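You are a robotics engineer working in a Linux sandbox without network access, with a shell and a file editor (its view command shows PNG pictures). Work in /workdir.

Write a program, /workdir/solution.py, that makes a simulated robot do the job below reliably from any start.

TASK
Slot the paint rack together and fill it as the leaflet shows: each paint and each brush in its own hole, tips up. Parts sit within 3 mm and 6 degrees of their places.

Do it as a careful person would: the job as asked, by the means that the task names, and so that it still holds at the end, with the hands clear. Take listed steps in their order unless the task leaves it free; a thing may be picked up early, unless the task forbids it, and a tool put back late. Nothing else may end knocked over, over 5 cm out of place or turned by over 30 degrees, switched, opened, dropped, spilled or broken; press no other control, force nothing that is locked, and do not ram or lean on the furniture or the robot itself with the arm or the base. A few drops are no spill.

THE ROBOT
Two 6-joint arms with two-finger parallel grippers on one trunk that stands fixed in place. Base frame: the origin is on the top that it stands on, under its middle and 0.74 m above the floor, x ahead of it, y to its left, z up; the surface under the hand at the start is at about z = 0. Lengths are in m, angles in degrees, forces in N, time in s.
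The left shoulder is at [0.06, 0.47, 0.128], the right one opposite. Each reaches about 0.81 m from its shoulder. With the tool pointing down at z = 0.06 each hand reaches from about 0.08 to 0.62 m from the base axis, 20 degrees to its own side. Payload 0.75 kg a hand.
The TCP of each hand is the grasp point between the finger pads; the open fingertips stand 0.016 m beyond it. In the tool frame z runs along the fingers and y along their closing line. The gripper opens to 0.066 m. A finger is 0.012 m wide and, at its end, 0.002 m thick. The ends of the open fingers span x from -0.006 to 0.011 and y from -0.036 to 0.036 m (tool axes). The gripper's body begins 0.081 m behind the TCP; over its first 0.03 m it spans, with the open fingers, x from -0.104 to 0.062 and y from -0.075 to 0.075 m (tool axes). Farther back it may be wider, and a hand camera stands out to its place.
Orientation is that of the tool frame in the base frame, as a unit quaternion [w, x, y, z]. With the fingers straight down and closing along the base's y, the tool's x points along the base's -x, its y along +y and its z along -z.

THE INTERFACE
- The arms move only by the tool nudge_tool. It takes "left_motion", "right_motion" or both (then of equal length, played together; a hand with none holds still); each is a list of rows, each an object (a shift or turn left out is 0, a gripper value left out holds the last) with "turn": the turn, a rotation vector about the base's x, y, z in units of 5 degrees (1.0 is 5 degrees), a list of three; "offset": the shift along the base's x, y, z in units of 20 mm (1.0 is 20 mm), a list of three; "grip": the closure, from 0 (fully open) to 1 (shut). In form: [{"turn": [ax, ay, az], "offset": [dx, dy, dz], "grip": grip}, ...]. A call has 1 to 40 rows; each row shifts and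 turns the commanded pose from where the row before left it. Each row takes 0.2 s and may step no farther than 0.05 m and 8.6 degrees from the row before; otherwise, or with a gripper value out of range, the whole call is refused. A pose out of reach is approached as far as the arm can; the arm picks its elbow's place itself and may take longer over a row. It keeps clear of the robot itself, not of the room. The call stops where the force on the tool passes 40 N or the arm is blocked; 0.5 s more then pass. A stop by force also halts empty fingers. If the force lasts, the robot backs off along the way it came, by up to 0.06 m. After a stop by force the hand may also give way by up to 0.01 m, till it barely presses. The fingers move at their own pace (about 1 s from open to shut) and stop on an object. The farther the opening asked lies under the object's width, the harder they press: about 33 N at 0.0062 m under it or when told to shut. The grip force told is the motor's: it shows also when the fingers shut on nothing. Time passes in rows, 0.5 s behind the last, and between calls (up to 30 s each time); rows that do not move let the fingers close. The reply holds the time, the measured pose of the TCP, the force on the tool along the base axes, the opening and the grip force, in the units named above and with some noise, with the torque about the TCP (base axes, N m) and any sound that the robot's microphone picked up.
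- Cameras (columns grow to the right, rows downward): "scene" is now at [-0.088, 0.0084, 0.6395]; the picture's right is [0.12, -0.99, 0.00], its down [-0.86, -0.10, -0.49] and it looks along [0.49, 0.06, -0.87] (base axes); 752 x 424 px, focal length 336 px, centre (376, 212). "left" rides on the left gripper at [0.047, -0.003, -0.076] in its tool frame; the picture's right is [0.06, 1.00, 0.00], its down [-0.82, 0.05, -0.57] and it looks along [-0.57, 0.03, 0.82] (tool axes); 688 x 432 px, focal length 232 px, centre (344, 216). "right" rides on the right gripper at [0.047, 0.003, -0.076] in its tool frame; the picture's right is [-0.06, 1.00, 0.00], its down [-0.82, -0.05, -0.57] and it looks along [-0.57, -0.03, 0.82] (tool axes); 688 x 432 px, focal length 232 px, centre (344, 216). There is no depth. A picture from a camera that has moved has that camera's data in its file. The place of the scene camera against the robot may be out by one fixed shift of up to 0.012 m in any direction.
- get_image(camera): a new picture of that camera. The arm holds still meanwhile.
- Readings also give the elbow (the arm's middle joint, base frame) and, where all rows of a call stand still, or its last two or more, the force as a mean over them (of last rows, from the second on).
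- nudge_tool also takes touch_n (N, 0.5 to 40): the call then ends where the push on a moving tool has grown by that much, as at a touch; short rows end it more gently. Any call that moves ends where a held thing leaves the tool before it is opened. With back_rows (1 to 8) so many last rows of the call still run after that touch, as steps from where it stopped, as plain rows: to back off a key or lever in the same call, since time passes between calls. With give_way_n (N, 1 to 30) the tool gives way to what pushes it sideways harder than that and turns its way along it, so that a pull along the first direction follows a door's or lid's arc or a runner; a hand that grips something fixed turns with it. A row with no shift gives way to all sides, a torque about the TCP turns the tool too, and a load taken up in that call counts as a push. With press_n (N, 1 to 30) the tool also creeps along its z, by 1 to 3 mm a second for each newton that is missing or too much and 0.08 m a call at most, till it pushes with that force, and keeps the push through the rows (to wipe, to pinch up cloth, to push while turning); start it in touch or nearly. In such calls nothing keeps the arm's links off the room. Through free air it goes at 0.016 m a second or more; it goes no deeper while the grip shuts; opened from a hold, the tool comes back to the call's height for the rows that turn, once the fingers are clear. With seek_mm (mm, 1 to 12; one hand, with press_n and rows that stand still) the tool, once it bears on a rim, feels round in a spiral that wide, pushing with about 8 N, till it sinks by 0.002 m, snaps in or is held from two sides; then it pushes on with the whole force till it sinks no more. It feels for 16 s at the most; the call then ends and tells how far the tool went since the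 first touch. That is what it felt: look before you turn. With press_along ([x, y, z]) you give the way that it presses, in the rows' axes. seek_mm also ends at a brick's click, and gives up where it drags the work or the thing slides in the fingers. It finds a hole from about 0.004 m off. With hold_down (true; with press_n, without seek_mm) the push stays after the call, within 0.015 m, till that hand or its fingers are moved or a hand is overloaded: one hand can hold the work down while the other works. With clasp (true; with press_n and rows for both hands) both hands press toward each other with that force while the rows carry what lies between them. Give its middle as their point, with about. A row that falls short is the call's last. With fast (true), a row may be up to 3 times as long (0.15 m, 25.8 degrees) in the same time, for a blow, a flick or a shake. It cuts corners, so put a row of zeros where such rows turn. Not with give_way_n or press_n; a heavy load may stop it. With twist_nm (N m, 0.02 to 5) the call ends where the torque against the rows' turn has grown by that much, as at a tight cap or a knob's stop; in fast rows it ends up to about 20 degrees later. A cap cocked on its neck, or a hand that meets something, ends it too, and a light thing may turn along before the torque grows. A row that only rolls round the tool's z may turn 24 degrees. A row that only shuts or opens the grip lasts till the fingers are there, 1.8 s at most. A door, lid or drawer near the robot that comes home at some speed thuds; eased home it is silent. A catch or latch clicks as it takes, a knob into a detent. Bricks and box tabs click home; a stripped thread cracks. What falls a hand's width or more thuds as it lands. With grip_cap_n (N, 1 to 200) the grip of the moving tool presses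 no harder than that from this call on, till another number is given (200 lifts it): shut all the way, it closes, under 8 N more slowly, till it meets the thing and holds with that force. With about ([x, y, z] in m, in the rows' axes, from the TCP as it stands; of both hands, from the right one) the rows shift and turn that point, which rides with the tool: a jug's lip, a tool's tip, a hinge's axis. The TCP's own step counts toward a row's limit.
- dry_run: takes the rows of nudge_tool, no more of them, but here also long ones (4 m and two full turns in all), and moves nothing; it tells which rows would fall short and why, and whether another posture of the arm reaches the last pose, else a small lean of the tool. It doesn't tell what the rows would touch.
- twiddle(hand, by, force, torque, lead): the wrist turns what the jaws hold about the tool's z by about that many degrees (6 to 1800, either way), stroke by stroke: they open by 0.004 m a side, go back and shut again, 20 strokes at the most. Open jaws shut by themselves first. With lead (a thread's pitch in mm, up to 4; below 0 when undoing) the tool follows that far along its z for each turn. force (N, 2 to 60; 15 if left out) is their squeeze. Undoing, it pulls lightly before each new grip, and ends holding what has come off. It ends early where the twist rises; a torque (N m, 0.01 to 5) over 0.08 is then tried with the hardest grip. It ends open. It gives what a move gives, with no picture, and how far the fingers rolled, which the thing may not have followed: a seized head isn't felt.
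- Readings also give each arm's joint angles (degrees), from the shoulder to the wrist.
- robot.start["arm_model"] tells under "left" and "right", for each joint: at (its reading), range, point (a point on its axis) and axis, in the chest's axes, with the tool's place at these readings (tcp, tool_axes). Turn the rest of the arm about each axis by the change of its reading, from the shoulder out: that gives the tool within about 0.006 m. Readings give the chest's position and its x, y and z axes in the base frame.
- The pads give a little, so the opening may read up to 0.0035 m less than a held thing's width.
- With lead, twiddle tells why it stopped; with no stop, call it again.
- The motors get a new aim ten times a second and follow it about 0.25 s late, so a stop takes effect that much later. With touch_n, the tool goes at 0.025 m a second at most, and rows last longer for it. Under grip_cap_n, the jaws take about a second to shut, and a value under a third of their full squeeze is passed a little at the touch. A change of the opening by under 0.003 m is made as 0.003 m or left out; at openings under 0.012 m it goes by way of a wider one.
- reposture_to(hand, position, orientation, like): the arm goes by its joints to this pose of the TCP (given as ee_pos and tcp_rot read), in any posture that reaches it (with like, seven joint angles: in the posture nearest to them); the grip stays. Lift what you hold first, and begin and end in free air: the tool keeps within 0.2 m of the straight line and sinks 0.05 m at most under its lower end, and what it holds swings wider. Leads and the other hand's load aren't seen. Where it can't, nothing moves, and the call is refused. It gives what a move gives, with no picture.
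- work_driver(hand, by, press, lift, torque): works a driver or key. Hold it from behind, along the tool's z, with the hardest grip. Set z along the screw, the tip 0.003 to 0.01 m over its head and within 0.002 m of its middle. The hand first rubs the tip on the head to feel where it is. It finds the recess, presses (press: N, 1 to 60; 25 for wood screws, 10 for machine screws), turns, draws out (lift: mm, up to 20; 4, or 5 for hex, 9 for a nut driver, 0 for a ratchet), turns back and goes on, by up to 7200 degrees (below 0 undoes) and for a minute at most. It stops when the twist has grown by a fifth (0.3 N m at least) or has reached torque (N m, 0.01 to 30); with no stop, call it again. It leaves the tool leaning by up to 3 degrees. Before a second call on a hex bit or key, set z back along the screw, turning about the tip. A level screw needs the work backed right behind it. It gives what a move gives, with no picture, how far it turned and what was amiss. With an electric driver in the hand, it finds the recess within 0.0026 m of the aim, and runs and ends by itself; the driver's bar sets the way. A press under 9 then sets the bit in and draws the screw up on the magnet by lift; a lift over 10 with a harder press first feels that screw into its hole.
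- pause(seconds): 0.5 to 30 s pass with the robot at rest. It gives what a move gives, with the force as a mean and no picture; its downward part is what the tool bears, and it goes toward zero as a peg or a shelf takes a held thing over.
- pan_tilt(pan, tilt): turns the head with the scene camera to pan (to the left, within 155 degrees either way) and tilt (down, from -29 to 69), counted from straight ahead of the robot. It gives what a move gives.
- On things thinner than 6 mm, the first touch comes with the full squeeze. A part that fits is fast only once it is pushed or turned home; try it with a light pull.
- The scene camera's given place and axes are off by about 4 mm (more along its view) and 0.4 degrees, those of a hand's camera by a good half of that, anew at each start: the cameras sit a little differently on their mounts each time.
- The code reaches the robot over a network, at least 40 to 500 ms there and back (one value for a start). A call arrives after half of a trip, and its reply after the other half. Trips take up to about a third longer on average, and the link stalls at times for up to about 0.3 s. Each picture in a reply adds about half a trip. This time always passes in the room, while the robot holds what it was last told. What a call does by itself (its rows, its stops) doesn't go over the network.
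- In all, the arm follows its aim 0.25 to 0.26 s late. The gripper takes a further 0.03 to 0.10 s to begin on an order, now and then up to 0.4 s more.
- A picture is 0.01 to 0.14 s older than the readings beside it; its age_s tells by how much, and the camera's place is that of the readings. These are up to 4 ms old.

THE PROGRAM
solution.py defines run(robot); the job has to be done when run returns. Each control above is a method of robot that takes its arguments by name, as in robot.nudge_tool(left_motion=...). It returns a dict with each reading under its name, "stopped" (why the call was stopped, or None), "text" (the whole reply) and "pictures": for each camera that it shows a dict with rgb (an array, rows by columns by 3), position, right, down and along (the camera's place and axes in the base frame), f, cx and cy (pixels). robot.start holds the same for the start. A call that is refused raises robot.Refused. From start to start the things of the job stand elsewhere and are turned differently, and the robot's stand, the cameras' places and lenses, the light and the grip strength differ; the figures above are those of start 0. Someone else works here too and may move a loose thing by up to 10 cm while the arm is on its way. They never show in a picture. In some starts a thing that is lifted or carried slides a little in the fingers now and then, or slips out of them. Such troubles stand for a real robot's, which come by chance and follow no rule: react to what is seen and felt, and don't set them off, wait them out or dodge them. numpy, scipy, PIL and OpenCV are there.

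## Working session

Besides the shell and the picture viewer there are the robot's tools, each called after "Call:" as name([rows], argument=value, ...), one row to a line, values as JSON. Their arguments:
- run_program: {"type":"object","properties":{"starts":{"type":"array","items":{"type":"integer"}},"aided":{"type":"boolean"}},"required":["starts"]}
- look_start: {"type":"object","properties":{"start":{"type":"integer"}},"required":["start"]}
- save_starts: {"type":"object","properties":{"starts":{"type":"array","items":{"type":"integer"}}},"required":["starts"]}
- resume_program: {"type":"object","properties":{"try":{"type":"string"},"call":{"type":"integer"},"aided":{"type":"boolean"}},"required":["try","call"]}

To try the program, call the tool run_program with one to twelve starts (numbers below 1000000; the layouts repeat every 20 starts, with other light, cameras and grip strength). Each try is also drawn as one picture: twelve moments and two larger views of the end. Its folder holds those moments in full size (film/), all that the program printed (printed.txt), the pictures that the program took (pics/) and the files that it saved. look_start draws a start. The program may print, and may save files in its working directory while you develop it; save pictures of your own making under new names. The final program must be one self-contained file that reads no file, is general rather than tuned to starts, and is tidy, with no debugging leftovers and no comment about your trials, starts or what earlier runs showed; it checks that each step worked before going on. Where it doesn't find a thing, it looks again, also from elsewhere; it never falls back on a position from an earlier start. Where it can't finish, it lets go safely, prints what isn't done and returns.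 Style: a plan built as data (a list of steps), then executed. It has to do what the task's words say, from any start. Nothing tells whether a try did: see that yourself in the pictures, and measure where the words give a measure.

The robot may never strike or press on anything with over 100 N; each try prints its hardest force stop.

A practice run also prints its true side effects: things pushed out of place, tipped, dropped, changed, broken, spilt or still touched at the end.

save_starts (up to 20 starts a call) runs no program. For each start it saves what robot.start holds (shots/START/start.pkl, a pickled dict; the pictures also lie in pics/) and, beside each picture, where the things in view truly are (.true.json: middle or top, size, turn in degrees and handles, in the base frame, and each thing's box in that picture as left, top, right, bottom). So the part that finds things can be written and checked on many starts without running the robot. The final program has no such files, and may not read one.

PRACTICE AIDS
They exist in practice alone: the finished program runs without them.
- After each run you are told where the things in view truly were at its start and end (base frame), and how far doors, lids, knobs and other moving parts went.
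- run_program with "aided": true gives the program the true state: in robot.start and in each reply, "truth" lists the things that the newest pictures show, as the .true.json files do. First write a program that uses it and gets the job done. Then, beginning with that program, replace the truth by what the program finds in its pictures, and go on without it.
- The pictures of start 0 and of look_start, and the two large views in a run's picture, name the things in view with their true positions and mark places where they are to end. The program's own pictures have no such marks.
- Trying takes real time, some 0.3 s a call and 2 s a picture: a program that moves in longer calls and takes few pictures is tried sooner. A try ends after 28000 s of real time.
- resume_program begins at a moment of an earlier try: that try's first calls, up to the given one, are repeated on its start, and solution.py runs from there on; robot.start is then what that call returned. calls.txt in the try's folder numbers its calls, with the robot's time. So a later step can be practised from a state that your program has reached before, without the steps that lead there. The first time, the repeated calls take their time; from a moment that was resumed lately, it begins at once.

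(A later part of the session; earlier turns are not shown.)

```bash
cd /workdir && cat src/60_find.py src/70_rig.py
```

```text
# ------------------------------------------------------------------------------------------------
# Finding: where the views agree on a thing's colour, its outline is tried
# ------------------------------------------------------------------------------------------------

CELL = 3 * MM
MAP_X, MAP_Y = np.arange(-0.16, 0.78, CELL), np.arange(-0.7, 0.66, CELL)
UPRIGHT = np.eye(4)

# How each shape may rest on the table, and at which heights (mm) its colour then shows.
PLATE_STANCES = [(shift(z=z * MM), (z + 5,)) for z in (0, 7, 14)]
STANCES = {
    LEAFLET: [(UPRIGHT, (5,))],
    BASE: [(UPRIGHT, (11,))],
    HOLDER: [(UPRIGHT, (24,))],
    BRUSH_STAND: [(UPRIGHT, (19, 38))],
    RISER: [(UPRIGHT, (29,)), (shift(z=20 * MM) @ spin(0, 90 * DEG), (39,))],
    UPPER_PLATE: PLATE_STANCES,
    LOWER_PLATE: PLATE_STANCES,
    SIDE_PANEL: [(shift(z=3 * MM) @ spin(1, turn * DEG), (5,)) for turn in (90, -90)],
    BACK_PANEL: [(shift(z=3 * MM) @ spin(0, 90 * DEG), (5,))],
    BOTTLE: [(UPRIGHT, (38, 60)), (shift(z=12 * MM) @ spin(1, 90 * DEG), (12,))],
    BRUSH: [(shift(z=2.5 * MM) @ spin(1, 88 * DEG), (5,))],
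}


def colour_map(views, colour, height):
    """For each cell of a level layer, the share of the views that show that colour there."""
    votes, voters = np.zeros((2, len(MAP_X), len(MAP_Y)), np.float32)
    for view in views:
        if height not in view.layers:
            points = np.stack(np.meshgrid(MAP_X, MAP_Y, height * MM, indexing="ij"), -1).reshape(-1, 3)
            steep = length(points - view.eye) < 2.2 * (view.eye[2] - height * MM)
            labels = np.where(view.shows(points) & steep, view.read(view.labels, points), np.int8(-1))
            view.layers[height] = labels.reshape(votes.shape)
        votes += view.layers[height] == list(PALETTE).index(colour)
        votes += (view.layers[height] == GLARE) & (colour in ("wood", "white"))
        voters += view.layers[height] >= 0
    return votes / (voters + 0.2)


def likely_poses(thing, views, stance, heights):
    """Poses, the best first, in which the thing would cover its colour and not be ringed by it."""
    posed = thing.at(pose(-thing.at(stance).middle * (1, 1, 0)) @ stance)
    cells = int(length(np.subtract(*thing.shape.bounds)) / 2 / CELL) + 5
    offsets = np.arange(-cells, cells + 1) * CELL
    any_way_round = thing.shape.profile is not None and stance is UPRIGHT
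    headings = np.zeros(1) if any_way_round else np.arange(0, 360 if thing.shape is SIDE_PANEL else 180, 6)
    scores = np.zeros((len(headings), len(MAP_X), len(MAP_Y)), np.float32)
    for height in heights:
        probes = np.stack(np.meshgrid(offsets, offsets, height * MM, 0, indexing="ij"), -1)[:, :, 0]
        gaps = clearance(probes, [posed])
        inside, ring = gaps < 0, (gaps > 3 * MM) & (gaps < 12 * MM)
        pattern = (inside / inside.sum() - 0.8 * ring / ring.sum()) / len(heights)
        layer = colour_map(views, thing.colour, height)
        for score, heading in zip(scores, headings):
            turn = cv2.getRotationMatrix2D((cells, cells), float(heading), 1)
            score += cv2.filter2D(layer, -1, cv2.warpAffine(pattern, turn, pattern.shape), borderType=0)
    best = scores.max(0)
    peaks = np.argwhere((best == cv2.dilate(best, np.ones((11, 11)))) & (best > 0.17))
    return [(best[i, j], on_table(MAP_X[i], MAP_Y[j], headings[scores[:, i, j].argmax()] * DEG) @ posed.pose)
            for i, j in sorted(peaks, key=lambda peak: -best[tuple(peak)])]


def refine(thing, views, others, scale=1.0):
    """Fits a resting thing from a rough pose, as far as it is free to lie otherwise."""
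    if thing.shape in PLATES:
        pivot, spread = thing.pose, (3, 3, 2, 6, 2.5, 2)
    elif thing.shape is LEAFLET:
        pivot, spread = thing.pose, (3, 3, 0.7, 1, 0.1, 2)
    elif thing.shape in (*PANELS, BRUSH) and thing.pose[2, 2] > 0.7:
        pivot, spread = thing.pose, (1.5, 1.5, 0.3, 1, 1, 0.5)
    else:
        pivot, spread = pose(thing.middle), (3, 3, 0.2, 0.1, 0.1, 2)
    middles = thing.balls[:, :3]
    nearest = sorted(views, key=lambda view: length(view.eye - thing.middle) / (view.shows(middles).mean() + 0.01))
    return fit(thing, nearest[:6], others, pivot, np.multiply(spread, scale))


def lookalikes(thing):
    """What else a rough outline of the thing could be."""
    def turned_about(axis, angle):
        return thing.at(pose(thing.middle, turn_matrix(axis * angle * DEG)) @ pose(-thing.middle) @ thing.pose)

    if thing.shape in PLATES:
        return [Thing(thing.name, shape, pose=thing.pose) for shape in PLATES]
    if thing.shape is RISER:
        return [thing, turned_about(thing.pose[:3, 0], 180)]
    if thing.shape is HOLDER:
        return [Thing(thing.name, FULL_HOLDER, pose=turned_about(Z, angle).pose) for angle in (0, 90)]
    if thing.shape.profile is None:
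        return [thing, turned_about(Z, 180)]
    if thing.pose[2, 2] > 0.7:
        return [thing]
    return [each.at(each.pose @ shift(z=along * MM))
            for each in (thing, turned_about(Z, 180)) for along in (-10, -5, 0, 5, 10)]


def best_pose(thing, rough_poses, views, others):
    """The rough pose, refined, that the pictures bear out best; None if they bear out none."""
    best, most = None, 0
    for score, rough in sorted(rough_poses, key=lambda entry: -entry[0]):
        if np.sqrt(score) < most:
            break
        fits = [(refine(each.at(refine(each, views, others, 2).pose), views, others), each.shape)
                for each in lookalikes(thing.at(rough))]
        found, shape = max(fits, key=lambda entry: entry[0].edges * (entry[0].match - 0.5))
        merit = found.match * np.sqrt(score)
        if (shape.rims is thing.shape.rims and found.match > GOOD_MATCH and found.edges > 40 and merit > most
                and not covered(thing.at(found.pose), others)):
            best, most = found.pose, merit
    return best


def search(thing, homes, views, others, tries):
    """Looks for a thing in the poses where it belongs, then lying about on the table."""
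    def free(rough_poses):
        return list(itertools.islice((each for each in rough_poses if not covered(thing.at(each[1]), others)), tries))

    at_home = best_pose(thing, free((1, home) for home in homes), views, others)
    if at_home is not None:
        return at_home
    return best_pose(thing, [rough for stance in STANCES[thing.shape]
                             for rough in free(likely_poses(thing, views, *stance))], views, others)


def covered(thing, solids):
    """Whether a good part of the thing would lie in or under the solids."""
    return ((clearance(thing.balls[:, None], solids) < -4 * MM).mean() > 0.45
            or hidden(thing.balls[:, :3], thing.middle + Z, solids).mean() > 0.7)


def tint_of(thing, views, others):
    points = carry(thing.pose, np.outer((0.4, 0.48, 0.56, 0.72), Z) * thing.shape.bounds[1][2])
    seen = [view.read(view.colours, points[view.shows(points) & ~hidden(points, view.eye, others)]) * view.balance
            for view in views]
    return np.median(tints(np.vstack([*seen, PALETTE[thing.colour][0]])), 0)


def sort_by_colour(things, views, solids):
    """Shares out the poses found among things of one shape so that the colours agree best."""
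    found = [thing for thing in things if thing.pose is not None]
    seen = [tint_of(thing, views, [solid for solid in solids if solid is not thing]) for thing in found]
    misfits = cdist(np.reshape(seen, (-1, 3)), tints([PALETTE[thing.colour][0] for thing in things])) ** 2
    poses = {things[j]: found[i].pose for i, j in zip(*linear_sum_assignment(misfits))}
    for thing in things:
        thing.pose = poses.get(thing)


# ------------------------------------------------------------------------------------------------
# The rig: moves the arms clear of what is known to be in the room, and takes pictures
# ------------------------------------------------------------------------------------------------

TRAVEL_GAP = 18 * MM
EMPTY_BELOW = 2.5 * MM
PARKED = np.array([15, -10, 85, 0, 100, 15]) * DEG
JOINT_COST = np.array([1, 1, 0.8, 0.5, 0.5, 0.25])


def pointing(yaw, pitch=0.0, roll=0.0):
    """The tool's axes with its camera looking toward `yaw` and its fingers raised that way by `pitch`."""
    return spin(2, yaw) @ spin(1, np.negative(pitch)) @ spin(0, roll) @ FINGERS_DOWN


def cheapest_way(costs, start, goal, surcharge, tries):
    """The best chain of a graph's nodes, or None. What a leg costs beyond its estimate is worked out
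    only once it is part of the best chain so far."""
    examined = set()
    for _ in range(tries):
        before = dijkstra(costs, indices=start, return_predecessors=True)[1]
        if before[goal] < 0:
            break
        way = [goal]
        while way[0] != start:
            way.insert(0, before[way[0]])
        fresh = [leg for leg in zip(way, way[1:]) if leg not in examined]
        if not fresh:
            return way
        for leg in sorted(fresh, key=lambda leg: start not in leg and goal not in leg):
            examined.add(leg)
            costs[leg] += surcharge(*leg)
            if costs[leg] == np.inf:
                break
    return None


class Rig:
    def __init__(self, robot):
        self.robot = robot
        self.mat = Mat(robot.start["pictures"].values())
        self.arms = [Arm(side, robot.start) for side in ("left", "right")]
        self.random = np.random.default_rng(0)
        self.things = []
        self.table = block("table", (-2, -2, -1), (2, 2, 0))
        self.walls = [block("wall", (-2, 0.57, -1), (2, 2, 2)), block("wall", (0.66, -2, -1), (2, 2, 2))]
        self.trunk = [cluster("pole", [(0, 0, -0.035, 0.068), *np.linspace((0, 0, 0, 0.03), (0, 0, 0.15, 0.03), 7),
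                                       *np.linspace((0, 0, 0.05, 0.03), (-0.11, 0, 0.58, 0.03), 22)])]
        for arm in self.arms:
            plate = [(*spot, 10, 14) for spot in circle(0, 0, 31) * 6]
            turret = [(0, 0, z, 72) for z in (20, 50, 80, 110)] + [(x, 0, 25, 55) for x in (-90, -125, -160)]
            self.trunk.append(cluster("stand", np.array(plate + turret) * MM, shift(*arm.shoulder[:2])))

    def other(self, arm):
        return self.arms[arm is self.arms[0]]

    def holding(self, thing):
        return next((arm for arm in self.arms if arm.held is thing), None)

    def solids(self, without=()):
        return [piece for thing in self.things if thing.pose is not None and thing not in without
                for piece in thing.pieces]

    def surroundings(self, arm, without=()):
        other = self.other(arm)
        return (self.solids((*without, arm.held)) + self.trunk + self.walls + [self.table]
                + arm_solids(other, other.joints, other.opening))

    @staticmethod
    def gaps(arm, joints, opening, solids, load=None):
        """For each of the postures, how near the arm comes to the solids and to itself;
        `load` is balls in the tool's frame."""
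        (tool, hand), wrist, *links = arm_parts(arm, joints, opening)
        hand = hand if load is None else np.vstack([hand, load])
        gaps = clearance(np.concatenate([carry_balls(*part) for part in [(tool, hand), wrist] + links], -2), solids)
        for frame, balls in links:
            outer_balls = carry_balls(inverse(frame) @ tool, hand[2 * len(FINGER):])
            gaps = np.minimum(gaps, clearance(outer_balls, [cluster("arm", balls)]) + 10 * MM)
        return np.where(arm.within_range(joints), gaps, -1)

    # ---- moving ----

    def take_readings(self, reply):
        for arm in self.arms:
            arm.take_readings(reply)
        for arm in self.arms:
            if arm.held and arm.opening < EMPTY_BELOW:
                lost, arm.held.pose, arm.held = arm.held, None, None
                raise Setback(f"the {lost.name} slipped out of the fingers")
            if arm.held:
                arm.held.pose = arm.tool @ arm.in_hand

    def send(self, arm, aims, opening=None):
        """Leads the arm's aim through the given joint angles."""
        poses = arm.read_pose(np.vstack([arm.aim, aims]))
        rows = [{"offset": (step[:3] / (20 * MM)).tolist(), "turn": (step[3:] / (5 * DEG)).tolist()}
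                for step in np.round(difference(poses[:-1], poses[1:]), 9)]
        if opening is not None:
            rows[0]["grip"] = float(max(1 - opening / FULL_OPENING, 0))
        for first in range(0, len(rows), 40):
            try:
                reply = self.robot.nudge_tool(**{arm.side + "_motion": rows[first:first + 40]})
            except self.robot.Refused as refusal:
                raise Setback(f"the {arm.side} arm refused to move: {refusal}") from None
            stopped = reply["stopped"] or "commanded pose is now" in reply["text"]
            arm.aim = aims[first:first + 40][-1]
            if stopped:
                arm.take_readings(reply)
                arm.aim, arm.aim_known = arm.joints, False
            self.take_readings(reply)
            if stopped:
                raise Setback(f"the {arm.side} arm stopped: {reply['stopped'] or 'it fell short'}")

    def anchor(self, arm):
        """Makes the arm's aim known again; needs free air."""
        aim = arm.joints + arm.dead_band(arm.joints).mean(0)
        place = arm.read_pose(aim)
        turn = np.roll(Rotation.from_matrix(place[:3, :3]).as_quat(), 1)
        try:
            reply = self.robot.reposture_to(hand=arm.side, position=place[:3, 3].tolist(),
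                                            orientation=turn.tolist(), like=np.insert(aim / DEG, 2, 0).tolist())
        except self.robot.Refused:
            return
        arm.aim, arm.aim_known = aim, True
        self.take_readings(reply)

    def follow(self, arm, postures, opening=None):
        self.send(arm, arm.aims_along(postures), opening)

    def line(self, arm, tool, step=8 * MM):
        postures = arm.joints_for(straight(arm.tool, tool, step))
        if not arm.within_range(postures, slack=6 * DEG).all():
            raise Setback(f"the {arm.side} arm can't go straight there")
        self.follow(arm, postures)

    def settle(self, arm, goal, carried, tolerance, tries=8):
        """Steers a frame carried by the tool to its goal; `tolerance` is in mm and degrees."""
        tolerance = np.multiply(tolerance, UNITS)
        for _ in range(tries):
            if (np.abs(difference(arm.tool @ carried, goal)) < tolerance).all():
                return
            self.send(arm, [arm.aim_toward(goal, carried, tolerance / 2.5)])

    def find_way(self, arm, goal, opening):
        """Postures that lead to the goal, each in a straight line of the joints from the one before."""
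        solids, ends = self.surroundings(arm), np.array([arm.joints, goal])
        inside = np.clip(ends, JOINT_LOW + 1e-6, JOINT_HIGH - 1e-6)
        end_gaps = self.gaps(arm, inside, opening, solids, arm.load)

        def clear(postures):
            from_ends = length((postures[:, None] - inside) * JOINT_COST)
            needed = np.minimum(TRAVEL_GAP, (end_gaps - 1.5 * MM + 0.06 * from_ends).min(1))
            return self.gaps(arm, postures, opening, solids, arm.load) > needed

        def leg_clear(first, last):
            return clear(np.linspace(first, last, int(length((last - first) * JOINT_COST) / (2 * DEG)) + 2)).all()

        if leg_clear(*inside):
            return ends
        raised = [arm.joints_for(shift(z=z) @ arm.tool_at(inside)) for z in (0.04, 0.08, 0.13, 0.19)]
        blends = np.clip(self.random.uniform(-0.4, 1.4, (160, 1)) + self.random.normal(0, 0.2, (160, 6)), 0, 1)
        scatter = self.random.normal((0, -14, 0, 0, 0, 0), (12, 12, 15, 12, 15, 20), (160, 6)) * DEG
        stops = np.vstack([*raised, PARKED, ends[0] + blends * (goal - ends[0]) + scatter])
        stops = np.vstack([inside, stops[clear(stops)]])
        way = cheapest_way(cdist(stops * JOINT_COST, stops * JOINT_COST) + 0.1, 0, 1,
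                           lambda i, j: 0 if leg_clear(stops[i], stops[j]) else np.inf, 200)
        return way and np.vstack([ends[0], stops[way[1:]]])

    def travel(self, arm, goal, opening=None):
        """Takes the arm to a posture, round whatever is in the way."""
        widest = max(arm.opening, opening or 0)
        way = self.find_way(arm, goal, widest)
        if way is None and goal is not PARKED and not self.other(arm).held:
            self.park(self.other(arm))
            way = self.find_way(arm, goal, widest)
        if way is None:
            raise Setback(f"no clear way for the {arm.side} arm")
        postures = []
        for first, last in zip(way, way[1:]):
            tools = arm.tool_at(np.linspace(first, last, 21))
            distance, angle = apart(tools[:-1], tools[1:])
            rows = int(20 * max(distance.max() / (24 * MM), angle.max() / (4.6 * DEG))) + 3
            postures += list(first + (1 - np.cos(np.arange(1, rows + 1) / rows * np.pi))[:, None] / 2 * (last - first))
        self.follow(arm, postures, opening)
        if goal is PARKED or not arm.aim_known:
            self.anchor(arm)

    def park(self, arm):
        if length(arm.joints - PARKED) > 5 * DEG:
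            self.travel(arm, PARKED)

    def relax(self, arm):
        self.send(arm, [arm.joints + arm.dead_band(arm.joints).mean(0)])

    def grip(self, arm, opening):
        self.send(arm, [arm.aim], opening)

    # ---- looking ----

    def look(self, *arms):
        """Views from these hands' cameras, once the arms are at rest; None stands for the scene camera."""
        self.take_readings(self.robot.pause(seconds=0.5))
        return [self.view_from(arm) for arm in arms]

    def view_from(self, arm):
        name = arm.side if arm else "scene"
        picture = self.robot.get_image(camera=name)["pictures"][name]
        expected = arm.tool @ arm.mount if arm else reported_pose(picture)
        camera = self.mat.locate(picture, expected)
        if arm:
            if camera is not None and (len(arm.sightings) < 5 or apart(camera, expected)[0] < 4 * MM):
                arm.calibrate(arm.joints, camera)
            camera = arm.tool @ arm.mount
        robot = self.trunk + [part for each in self.arms for part in arm_solids(each, each.joints, each.opening, 0)]
        return View(picture, expected if camera is None else camera, np.vstack([part.balls for part in robot]))

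    def viewpoints(self, arm, things, solids):
        """Postures from which the hand's camera would see all the things well, the best first."""
        solids = solids + [piece for thing in things for piece in thing.pieces]
        yaw, pitch, distance = np.array(list(itertools.product(
            np.arange(-180, 180, 20) * DEG, np.array([-5, 15, 35, 55]) * DEG, (0.15, 0.2, 0.28)))).T
        tools = pointing(yaw, pitch)
        sight = carry(arm.mount, distance[:, None] * unit(np.array([0, -0.45, 1])))
        tools[:, :3, 3] = things[0].middle - np.einsum("nij,nj->ni", tools[:, :3, :3], sight)
        postures = arm.joints_for(tools)
        postures = postures[arm.within_range(postures, slack=-4 * DEG)]
        postures = postures[self.gaps(arm, postures, FULL_OPENING, solids) > 25 * MM]
        screens = [solid for solid in solids if solid is not self.table and solid not in self.walls]
        merits = [sum(sharpness(thing, arm.tool_at(joints) @ arm.mount, screens) for thing in things)
                  - 0.5 * length((joints - arm.joints) * JOINT_COST) for joints in postures]
        return postures[np.argsort(merits)[::-1]]
```

```bash
cd /workdir && cat src/75_lookout.py src/80_grasp.py src/85_route.py
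```

```text
# ------------------------------------------------------------------------------------------------
# Keeping track of where everything is
# ------------------------------------------------------------------------------------------------

# The left hand's tour, mirrored for the right: x, y, z (m), yaw, pitch, roll (degrees).
TOUR = [(0.29, 0.16, 0.24, -45, 15, 10), (0.2, 0.16, 0.22, 10, 10, 0), (0.18, 0.17, 0.22, -130, -10, -15),
        (0.24, 0.28, 0.22, -185, 0, 0), (0.33, 0.32, 0.22, -100, -20, 10), (0.44, 0.38, 0.24, 0, 0, 0),
        (0.36, 0.34, 0.25, 50, -20, 0)]


class Lookout(Rig):
    def __init__(self, robot, plan):
        super().__init__(robot)
        self.steps_left = list(plan)
        self.base, self.holder = Thing("base", BASE), Thing("holder", HOLDER)
        self.leaflet, self.brush_stand = Thing("leaflet", LEAFLET, "white"), Thing("brush stand", BRUSH_STAND)
        self.things = [self.leaflet, self.base, self.holder, self.brush_stand]
        self.things += [step.thing() for step in sorted(plan, key=lambda step: step.shape is not BACK_PANEL)]
        self.walls += [block("not yet seen", (-1, -0.38, 0), (1, 0.38, 0.15)),
                       block("not yet seen", (0.47, -0.26, 0), (1, 0.26, 0.27))]
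        self.off_the_mat, self.bare_mat, self.strayed = [], None, set()

    def tour(self, arm, scatter=0):
        """Views from all round one side of the table; with `scatter` from other places than before."""
        views, mirror = [], np.array([1, -arm.sign] * 3)
        for stop in mirror * (TOUR + scatter * self.random.normal(0, (0.03, 0.03, 0.01, 25, 5, 5), np.shape(TOUR))):
            joints = arm.joints_for(pose(stop[:3]) @ pointing(*stop[3:] * DEG))
            if self.gaps(arm, joints, FULL_OPENING, self.surroundings(arm)) > TRAVEL_GAP:
                self.travel(arm, joints, FULL_OPENING)
                views += self.look(arm)
        self.park(arm)
        return views

    def overview(self):
        for arm in self.arms:
            self.park(arm)
        return self.look(*self.arms, None)

    def first_survey(self):
        """Calibrates the arms and finds the room's bounds and all things, from above all that stands there."""
        self.robot.pan_tilt(pan=0, tilt=60)
        for arm in self.arms:
            self.anchor(arm)
        views = self.look(*self.arms)
        self.park(self.arms[1])
        views += self.tour(self.arms[0]) + self.tour(self.arms[1]) + self.overview()
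        self.find_bounds(views)
        self.identify(views)

    def find_bounds(self, views):
        self.bare_mat = colour_map(views, "mat", 0) > 0.3
        near, far = MAP_X[self.bare_mat.mean(1) > 0.15][[0, -1]]
        right, left = MAP_Y[self.bare_mat.mean(0) > 0.15][[0, -1]]
        self.walls = [block("wall", (-2, left, -1), (2, 2, 2)), block("wall", (far, -2, -1), (2, 2, 2)),
                      block("next table", (-2, -2, -1), (2, right - 0.04, 0.3))]
        self.off_the_mat = [block("edge", (-2, -2, -1), (near, 2, 0.1)), block("edge", (-2, -2, -1), (2, right, 0.1))]

    def homes(self, thing):
        """The poses in which the thing would stand in the holder or the brush stand."""
        if thing.shape in PANELS and self.holder.pose is not None:
            turn = 90 * DEG * (thing.shape is SIDE_PANEL)
            return [self.holder.pose @ on_table(0, y * MM, turn, 5 * MM) for y in HOLDER_SLOTS]
        if thing.shape is BRUSH and self.brush_stand.pose is not None:
            return [self.brush_stand.pose @ shift(y=y * MM) for y in (-26, 26)]
        return []

    def identify(self, views):
        """Searches the views for all things whose place is not known; harder once the plain ones are found."""
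        last_seen = {thing: [thing.pose] for thing in self.strayed}
        while self.strayed:
            self.strayed.pop().pose = None
        missing = self.missing()
        for tries in (4, 15):
            for thing in self.missing():
                others = self.solids() + self.trunk + self.walls + self.off_the_mat
                thing.pose = search(thing, self.homes(thing) + last_seen.get(thing, []), views, others, tries)
        for shape in {thing.shape for thing in missing if thing.pose is not None} & {BOTTLE, BRUSH}:
            sort_by_colour([thing for thing in missing if thing.shape is shape], views, self.solids())

    def missing(self):
        return [thing for thing in self.things if thing.pose is None]

    def resting(self):
        return [thing for thing in self.things if thing.pose is not None and not self.holding(thing)]

    def review(self, things, views):
        """Notes which of the things have strayed from where they were."""
        for thing in things:
            found = refine(thing, views, self.solids([thing]))
            if found.edges > 40 and found.match < LEAST_MATCH - 0.05:
                self.strayed.add(thing)
            elif found.match > 0.7 and apart(thing.pose, found.pose)[0] > 4 * MM:
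                thing.pose = found.pose

    def take_stock(self, *needed):
        """Looks over the table, and looks again from all round for what is not where it was."""
        views = self.overview()
        self.review(self.resting(), views)
        if self.strayed or self.missing():
            for arm in self.arms:
                views += [] if arm.held else self.tour(arm, scatter=1)
            self.review(self.resting(), views)
            self.identify(views)
        for thing in needed:
            if thing.pose is None:
                raise Setback(f"the {thing.name} is nowhere to be seen")

    def measure(self, thing, views):
        """Measures a resting thing from close by."""
        found = refine(thing, views, self.solids([thing]))
        if found.match > LEAST_MATCH:
            thing.pose = found.pose
        elif found.edges > 25:
            self.strayed.add(thing)
            raise Setback(f"the {thing.name} is not where it was")

    def check_rack(self):
        """A last look, with the hands clear, at all that has been put into the rack."""
        views = self.overview()
        self.measure(self.base, views)
        solids = self.solids()
        for piece in solids:
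            if piece.shape in (*PLATES, BOTTLE, BRUSH):
                found = refine(piece, views, [solid for solid in solids if solid is not piece], 0.5)
                if found.edges > 25 and found.match < LEAST_MATCH - 0.1:
                    print(f"Not done: the {piece.name} can't be seen in its place any more.")

    def go_and_see(self, arm, things, solids):
        for joints in self.viewpoints(arm, things, solids)[:3]:
            if self.find_way(arm, joints, FULL_OPENING) is not None:
                return self.travel(arm, joints, FULL_OPENING)
        raise Setback("there is no place to see it from")


# ------------------------------------------------------------------------------------------------
# Grasps
# ------------------------------------------------------------------------------------------------

APPROACH = 55 * MM
LIFT = 55 * MM
OPEN_TO_LEAVE = 8 * MM


@dataclass(eq=False)
class Grasp:
    tool: np.ndarray  # the tool's pose in the thing's frame
    width: float
    opening: float    # of the fingers as they come
    cost: float = 0.0


def grasps(width, spots, yaws, leans, cost=0.0, sides=(UPRIGHT,), play=14):
    """Grasps with the fingertips at the spots (mm), from above or from other sides."""
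    return [Grasp(pose(np.multiply(spot, MM)) @ side @ pointing(yaw * DEG, lean * DEG) @ pose(-FINGERTIPS),
                  width * MM, (width + play) * MM, cost + abs(lean) / 30)
            for spot, side, yaw, lean in itertools.product(spots, sides, yaws, sorted({*leans, *np.negative(leans)}))]


ACROSS, ALONG, ALL_ROUND = (0, 180), (90, 270), range(0, 360, 30)
FRONT_AND_BACK, LEFT_AND_RIGHT = (spin(axis, np.array([90, -90]) * DEG) for axis in (0, 1))
PLATE_GRASPS = (grasps(14, [(0, 0, 3)], ALONG, (0, 8, 16, 24), play=16)
                + grasps(44, [(0, 0, 3)], ACROSS, (0, 10, 20, 30, 45), 1)
                + grasps(44, [(-30, 0, 3.5), (30, 0, 3.5)], ACROSS, (0, 10, 20, 30, 45), 2)
                + grasps(44, [(-60, 0, 3.5), (60, 0, 3.5)], ACROSS, (0, 20, 40), 4))
GRASPS = {
    RISER: (grasps(40, [(0, 0, 16)], ACROSS, (0, 15, 30, 45))
            + grasps(40, [(-35, 0, 16), (35, 0, 16)], ACROSS, (0, 25, 50), 2)
            + grasps(40, [(x, 0, 14) for x in (-35, 0, 35)], ACROSS, (0, 25, 50), 2, [spin(0, np.pi)])
            + grasps(30, [(x, 0, 15) for x in (-35, 0, 35)], ACROSS, (0, 25, 50), 2, FRONT_AND_BACK)),
    SIDE_PANEL: (grasps(6, [(0, 6, 50)], ALONG, (0, 10, 20, 30, 40, 50))
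                 + grasps(6, [(0, 30, 52), (0, -22, 27)], ALONG, (0, 15, 30, 45, 60), 0.7)
                 + grasps(48.6, [(0, -31, 24.3)], ALONG, (0, 20, 40), 1, LEFT_AND_RIGHT)),
    BACK_PANEL: (grasps(6, [(0, 0, 72)], ACROSS, (0, 10, 20, 30, 40))
                 + grasps(6, [(-35, 0, 78), (35, 0, 78)], ACROSS, (0, 25, 45), 2)
                 + grasps(8.5, [(-93.75, 0, 24), (93.75, 0, 24)], ALONG, (0, 15), 3, FRONT_AND_BACK)),
    UPPER_PLATE: PLATE_GRASPS,
    LOWER_PLATE: PLATE_GRASPS,
    BOTTLE: (grasps(16.8, [(0, 0, 60)], ALL_ROUND, (0, 15, 30, 45, 60))
             + grasps(24, [(0, 0, 30)], ALL_ROUND, (50, 90), 1)),
    BRUSH: (grasps(10.4, [(0, 0, 92)], ALL_ROUND, (0, 15, 30, 45, 60))
            + grasps(7, [(0, 0, 56)], ALL_ROUND, (60, 100), 1)),
}


def awkwardness(joints):
    """Grows as the arm is stretched or folded, or its wrist straightened or rolled; endless out of reach."""
    elbow, roll, bend = np.moveaxis(joints[..., 2:5], -1, 0) / DEG
    strain = (np.maximum(55 - elbow, 0) / 15 + np.maximum(44 - elbow, 0) / 2 + np.maximum(elbow - 135, 0) / 20
              + np.maximum(35 - bend, 0) / 10 + np.abs(roll) / 90)
    return np.where(Arm.within_range(joints), strain, np.inf)


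def reaching(tool, rise):
    """The tool's poses as it comes to a grasp and as it goes up from there."""
    parts = np.linspace(0, 1, 4)[:, None] * Z
    return np.concatenate([tool[..., None, :, :] @ pose(-APPROACH * parts),
                           pose(rise * parts[1:]) @ tool[..., None, :, :]], -3)


def fit_together(first, second):
    """Whether two hands can hold a thing at once with these grasps, and come and go."""
    def hand(grasp):
        balls = np.vstack([hand_balls(grasp.opening), WRIST_BALLS + (0, 0, 0, ARM_GUARD / 2)])
        balls[:, 3] += 0.07 * length(balls[:, :3] - FINGERTIPS)
        return balls

    return all(clearance(carry_balls(reaching(moving.tool, 0)[:4], hand(moving)),
                         [cluster("hand", hand(still), still.tool)]).min() > 6 * MM
               for moving, still in ((first, second), (second, first)))


# ------------------------------------------------------------------------------------------------
# Routes: which hand takes a thing and how, and whether it has to pass it on or put it down on the way
# ------------------------------------------------------------------------------------------------

HAND_OVER_COST = 3
STANDS_ALONE = (RISER, *PLATES, BOTTLE)
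MEETINGS = np.array([shift(x, y, z) @ spin(2, yaw * DEG) @ spin(1, pitch * DEG) @ spin(0, roll * DEG)
                     for x, y, z, yaw, pitch, roll in itertools.product(
                         (0.2, 0.27, 0.34), (-0.08, 0, 0.08), (0.16, 0.22, 0.29),
                         (-25, 0, 25), (20, 0, -30, -60), (-25, 0, 25))])


@dataclass(eq=False)
class Hold:
    arm: Arm
    grasp: Grasp
    end: np.ndarray = None  # the pose that it brings the thing to
    in_the_air: bool = False


class Planner(Lookout):
    def __init__(self, robot, plan):
        super().__init__(robot, plan)
        self.failed_grasps = defaultdict(list)

    def doubt(self, thing, grasp):
        """What it costs that grasps like this one have failed on the thing."""
        return sum(4 + 2 * (failed is grasp) for failed in self.failed_grasps[thing]
                   if failed.width == grasp.width and length(carry(failed.tool - grasp.tool, FINGERTIPS)) < 5 * MM)

    def crowding(self, arm, tool, rise, opening, solids):
        """What it costs that the arm comes near the solids or the room at this grasp."""
        solids = solids + self.trunk + [self.table.at(shift(z=-4 * MM))]
        postures = arm.joints_for(reaching(tool, rise))
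        gap = min(self.gaps(arm, postures, opening, solids).min(),
                  self.gaps(arm, postures, opening, self.walls).min() - 5 * MM)
        return np.inf if gap < 1 * MM else max(0, 1 - gap / (12 * MM)) ** 2 * 2

    def meeting(self, thing, giver, taker):
        """A pose in the air at which the thing can go from one hold to the other, or None."""
        if not fit_together(giver.grasp, taker.grasp):
            return None
        left, right = sorted((giver, taker), key=lambda hold: hold.arm.sign)
        tools = np.array([left.grasp.tool, right.grasp.tool])
        leftward = unit(tools[1, :3, 2] - tools[0, :3, 2])
        ahead = unit(np.cross(tools[:, :3, 2].sum(0) + 0.01 * tools[0, :3, 0], leftward))
        between = pose(carry(tools, FINGERTIPS).mean(0), np.c_[ahead, leftward, np.cross(ahead, leftward)])
        places = MEETINGS @ inverse(between)
        postures = np.array([hold.arm.joints_for(reaching(places @ hold.grasp.tool, 0)[:, [0, 3]])
                             for hold in (left, right)])
        costs = awkwardness(postures).sum((0, 2)) + 8 * places[:, 2, 3] - 2 * places[:, 2, 2]
        best = np.argsort(costs)[:min(80, np.isfinite(costs).sum())]
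        solids = self.solids([thing]) + self.trunk + self.walls + [self.table]
        for index in best:
            if clearance(carry_balls(places[index], thing.shape.balls), solids) > 25 * MM and all(
                    self.gaps(hold.arm, joints, hold.grasp.opening, solids).min() > 25 * MM
                    for hold, joints in zip((left, right), postures[:, index])):
                return places[index]
        return None

    def free_places(self, thing):
        """Upright poses for the thing on the bare mat, clear of everything else; the handiest first."""
        places = np.array([on_table(x, y, heading * DEG) for x, y, heading in itertools.product(
            np.arange(0, 0.46, 0.045), np.arange(-0.36, 0.37, 0.045), range(0, 360, 45))])
        places = places[np.argsort(length(places[:, :2, 3] - (0.2, 0)), kind="stable")]
        balls = carry_balls(places, thing.shape.balls)
        cells = ((balls[..., :2] - (MAP_X[0], MAP_Y[0])) / CELL).astype(int)
        room = cv2.distanceTransform(self.bare_mat.astype(np.uint8), cv2.DIST_L2, 3) * CELL
        bare = (room[cells[..., 0], cells[..., 1]] > balls[..., 3] + 8 * MM).all(1)
        round_the_rack = block("rack", *BASE.bounds + np.array([[-25], [25]]) * MM, self.base.pose)
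        return places[bare][clearance(balls[bare], [*self.solids([thing]), *self.trunk, round_the_rack]) > 25 * MM][:160]

    def route(self, thing, ends, rise, without=()):
        """The holds that bring the thing from where it is down into one of the end poses, or None."""
        if not len(ends):
            return None
        solids = self.solids([thing, *without])
        holds = self.route_by((), thing, ends, rise, solids)
        if thing.shape in STANDS_ALONE and (holds is None or self.doubt(thing, holds[0].grasp)):
            return self.route_by(self.free_places(thing), thing, ends, rise, solids) or holds
        return holds

    def route_by(self, places, thing, ends, rise, solids):
        """The best route that changes holds at these places or, given none, in the air."""
        holder = self.holding(thing)
        holds = [Hold(arm, grasp) for arm in self.arms for grasp in GRASPS[thing.shape]
                 if clearance(carry_balls(grasp.tool, PALM), [thing.at(UPRIGHT)]) > 4 * MM]
        if holder:
            holds.append(Hold(holder, Grasp(inverse(holder.in_hand), holder.opening, holder.opening + OPEN_TO_LEAVE)))
        tools, signs = np.array([hold.grasp.tool for hold in holds]), np.array([hold.arm.sign for hold in holds])
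        own_costs, doubts = np.array([(hold.grasp.cost + 0.01, self.doubt(thing, hold.grasp)) for hold in holds]).T
        start, goal, known, reached = len(holds), len(holds) + 1, {}, {}
        resting = dict(enumerate(places, goal + 1)) | {start: thing.pose}

        def strain(frames, height):
            costs = np.zeros((len(holds), len(frames)))
            for arm in self.arms:
                own = signs == arm.sign
                costs[own] = awkwardness(arm.joints_for(reaching(frames @ tools[own, None], height))).mean(-1)
            return costs

        def best_end(index):
            hold, least = holds[index], np.inf
            for cost, end in sorted(zip(ending[index], ends), key=lambda option: option[0]):
                if cost < least:
                    tool = end @ hold.grasp.tool
                    key = (hold.arm.side, *np.round(tool[:3].ravel(), 3))
                    if key not in known:
                        known[key] = self.crowding(hold.arm, tool, rise, hold.grasp.width + OPEN_TO_LEAVE, solids)
                    if cost + known[key] < least:
                        least, reached[index, goal] = cost + known[key], end
            return least

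        def surcharge(first, second):
            if second == goal:
                return best_end(first) - ending[first].min()
            if first == start and holder:
                return 0
            if max(first, second) in resting:
                hold = holds[min(first, second)]
                place = reached[first, second] = resting[max(first, second)]
                return self.crowding(hold.arm, place @ hold.grasp.tool, LIFT, hold.grasp.opening, solids)
            reached[first, second] = self.meeting(thing, holds[first], holds[second])
            return np.inf if reached[first, second] is None else 0

        ending, likeness = strain(ends, rise), tools[:, :3, 2] @ tools[:, :3, 2].T
        costs = np.full((goal + 1 + len(places),) * 2, np.inf)
        costs[:start, goal] = ending.min(1) + own_costs / 4
        if holder:
            costs[start, start - 1] = 1
        else:
            costs[start, :start] = strain(thing.pose[None], LIFT)[:, 0] / 2 + own_costs + doubts
        if len(places):
            costs[:start, goal + 1:] = strain(places, LIFT) + own_costs[:, None] + 1
            costs[goal + 1:, :start] = costs[:start, goal + 1:].T
        else:
            costs[:start, :start] = np.where((signs[:, None] != signs) & (likeness < 0.8),
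                                             HAND_OVER_COST + 2 * np.maximum(likeness, 0) + own_costs + doubts, np.inf)
        way = cheapest_way(costs, start, goal, surcharge, 3000)
        return way and [Hold(holds[i].arm, holds[i].grasp, reached[i, j], j < start)
                        for i, j in zip(way[1:], way[2:]) if i < start]

    def shut_in(self):
        """The things that no hand would get at any more once the steps before their own are done."""
        solids, things = self.base.pieces + self.leaflet.pieces, []
        for step in self.steps_left:
            for thing in filter(step.takes, self.resting()):
                if thing.shape in STANDS_ALONE and step is not self.steps_left[0] and not any(
                        self.crowding(arm, thing.pose @ grasp.tool, LIFT, grasp.opening, solids) < 1
                        for grasp in GRASPS[thing.shape] for arm in self.arms):
                    things.append(thing)
            solids.append(step.thing(self.base.pose @ step.seats[0]))
        return things

    def in_the_way(self, thing, step):
        """A loose thing without which there would be a route for this step, or None."""
        loose = [each for each in self.resting() if each.shape in STANDS_ALONE and each is not thing]
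        return next((each for each in sorted(loose, key=lambda each: length(each.middle - thing.middle))
                     if self.route(thing, self.base.pose @ step.seats, step.rise, [each])), None)
```

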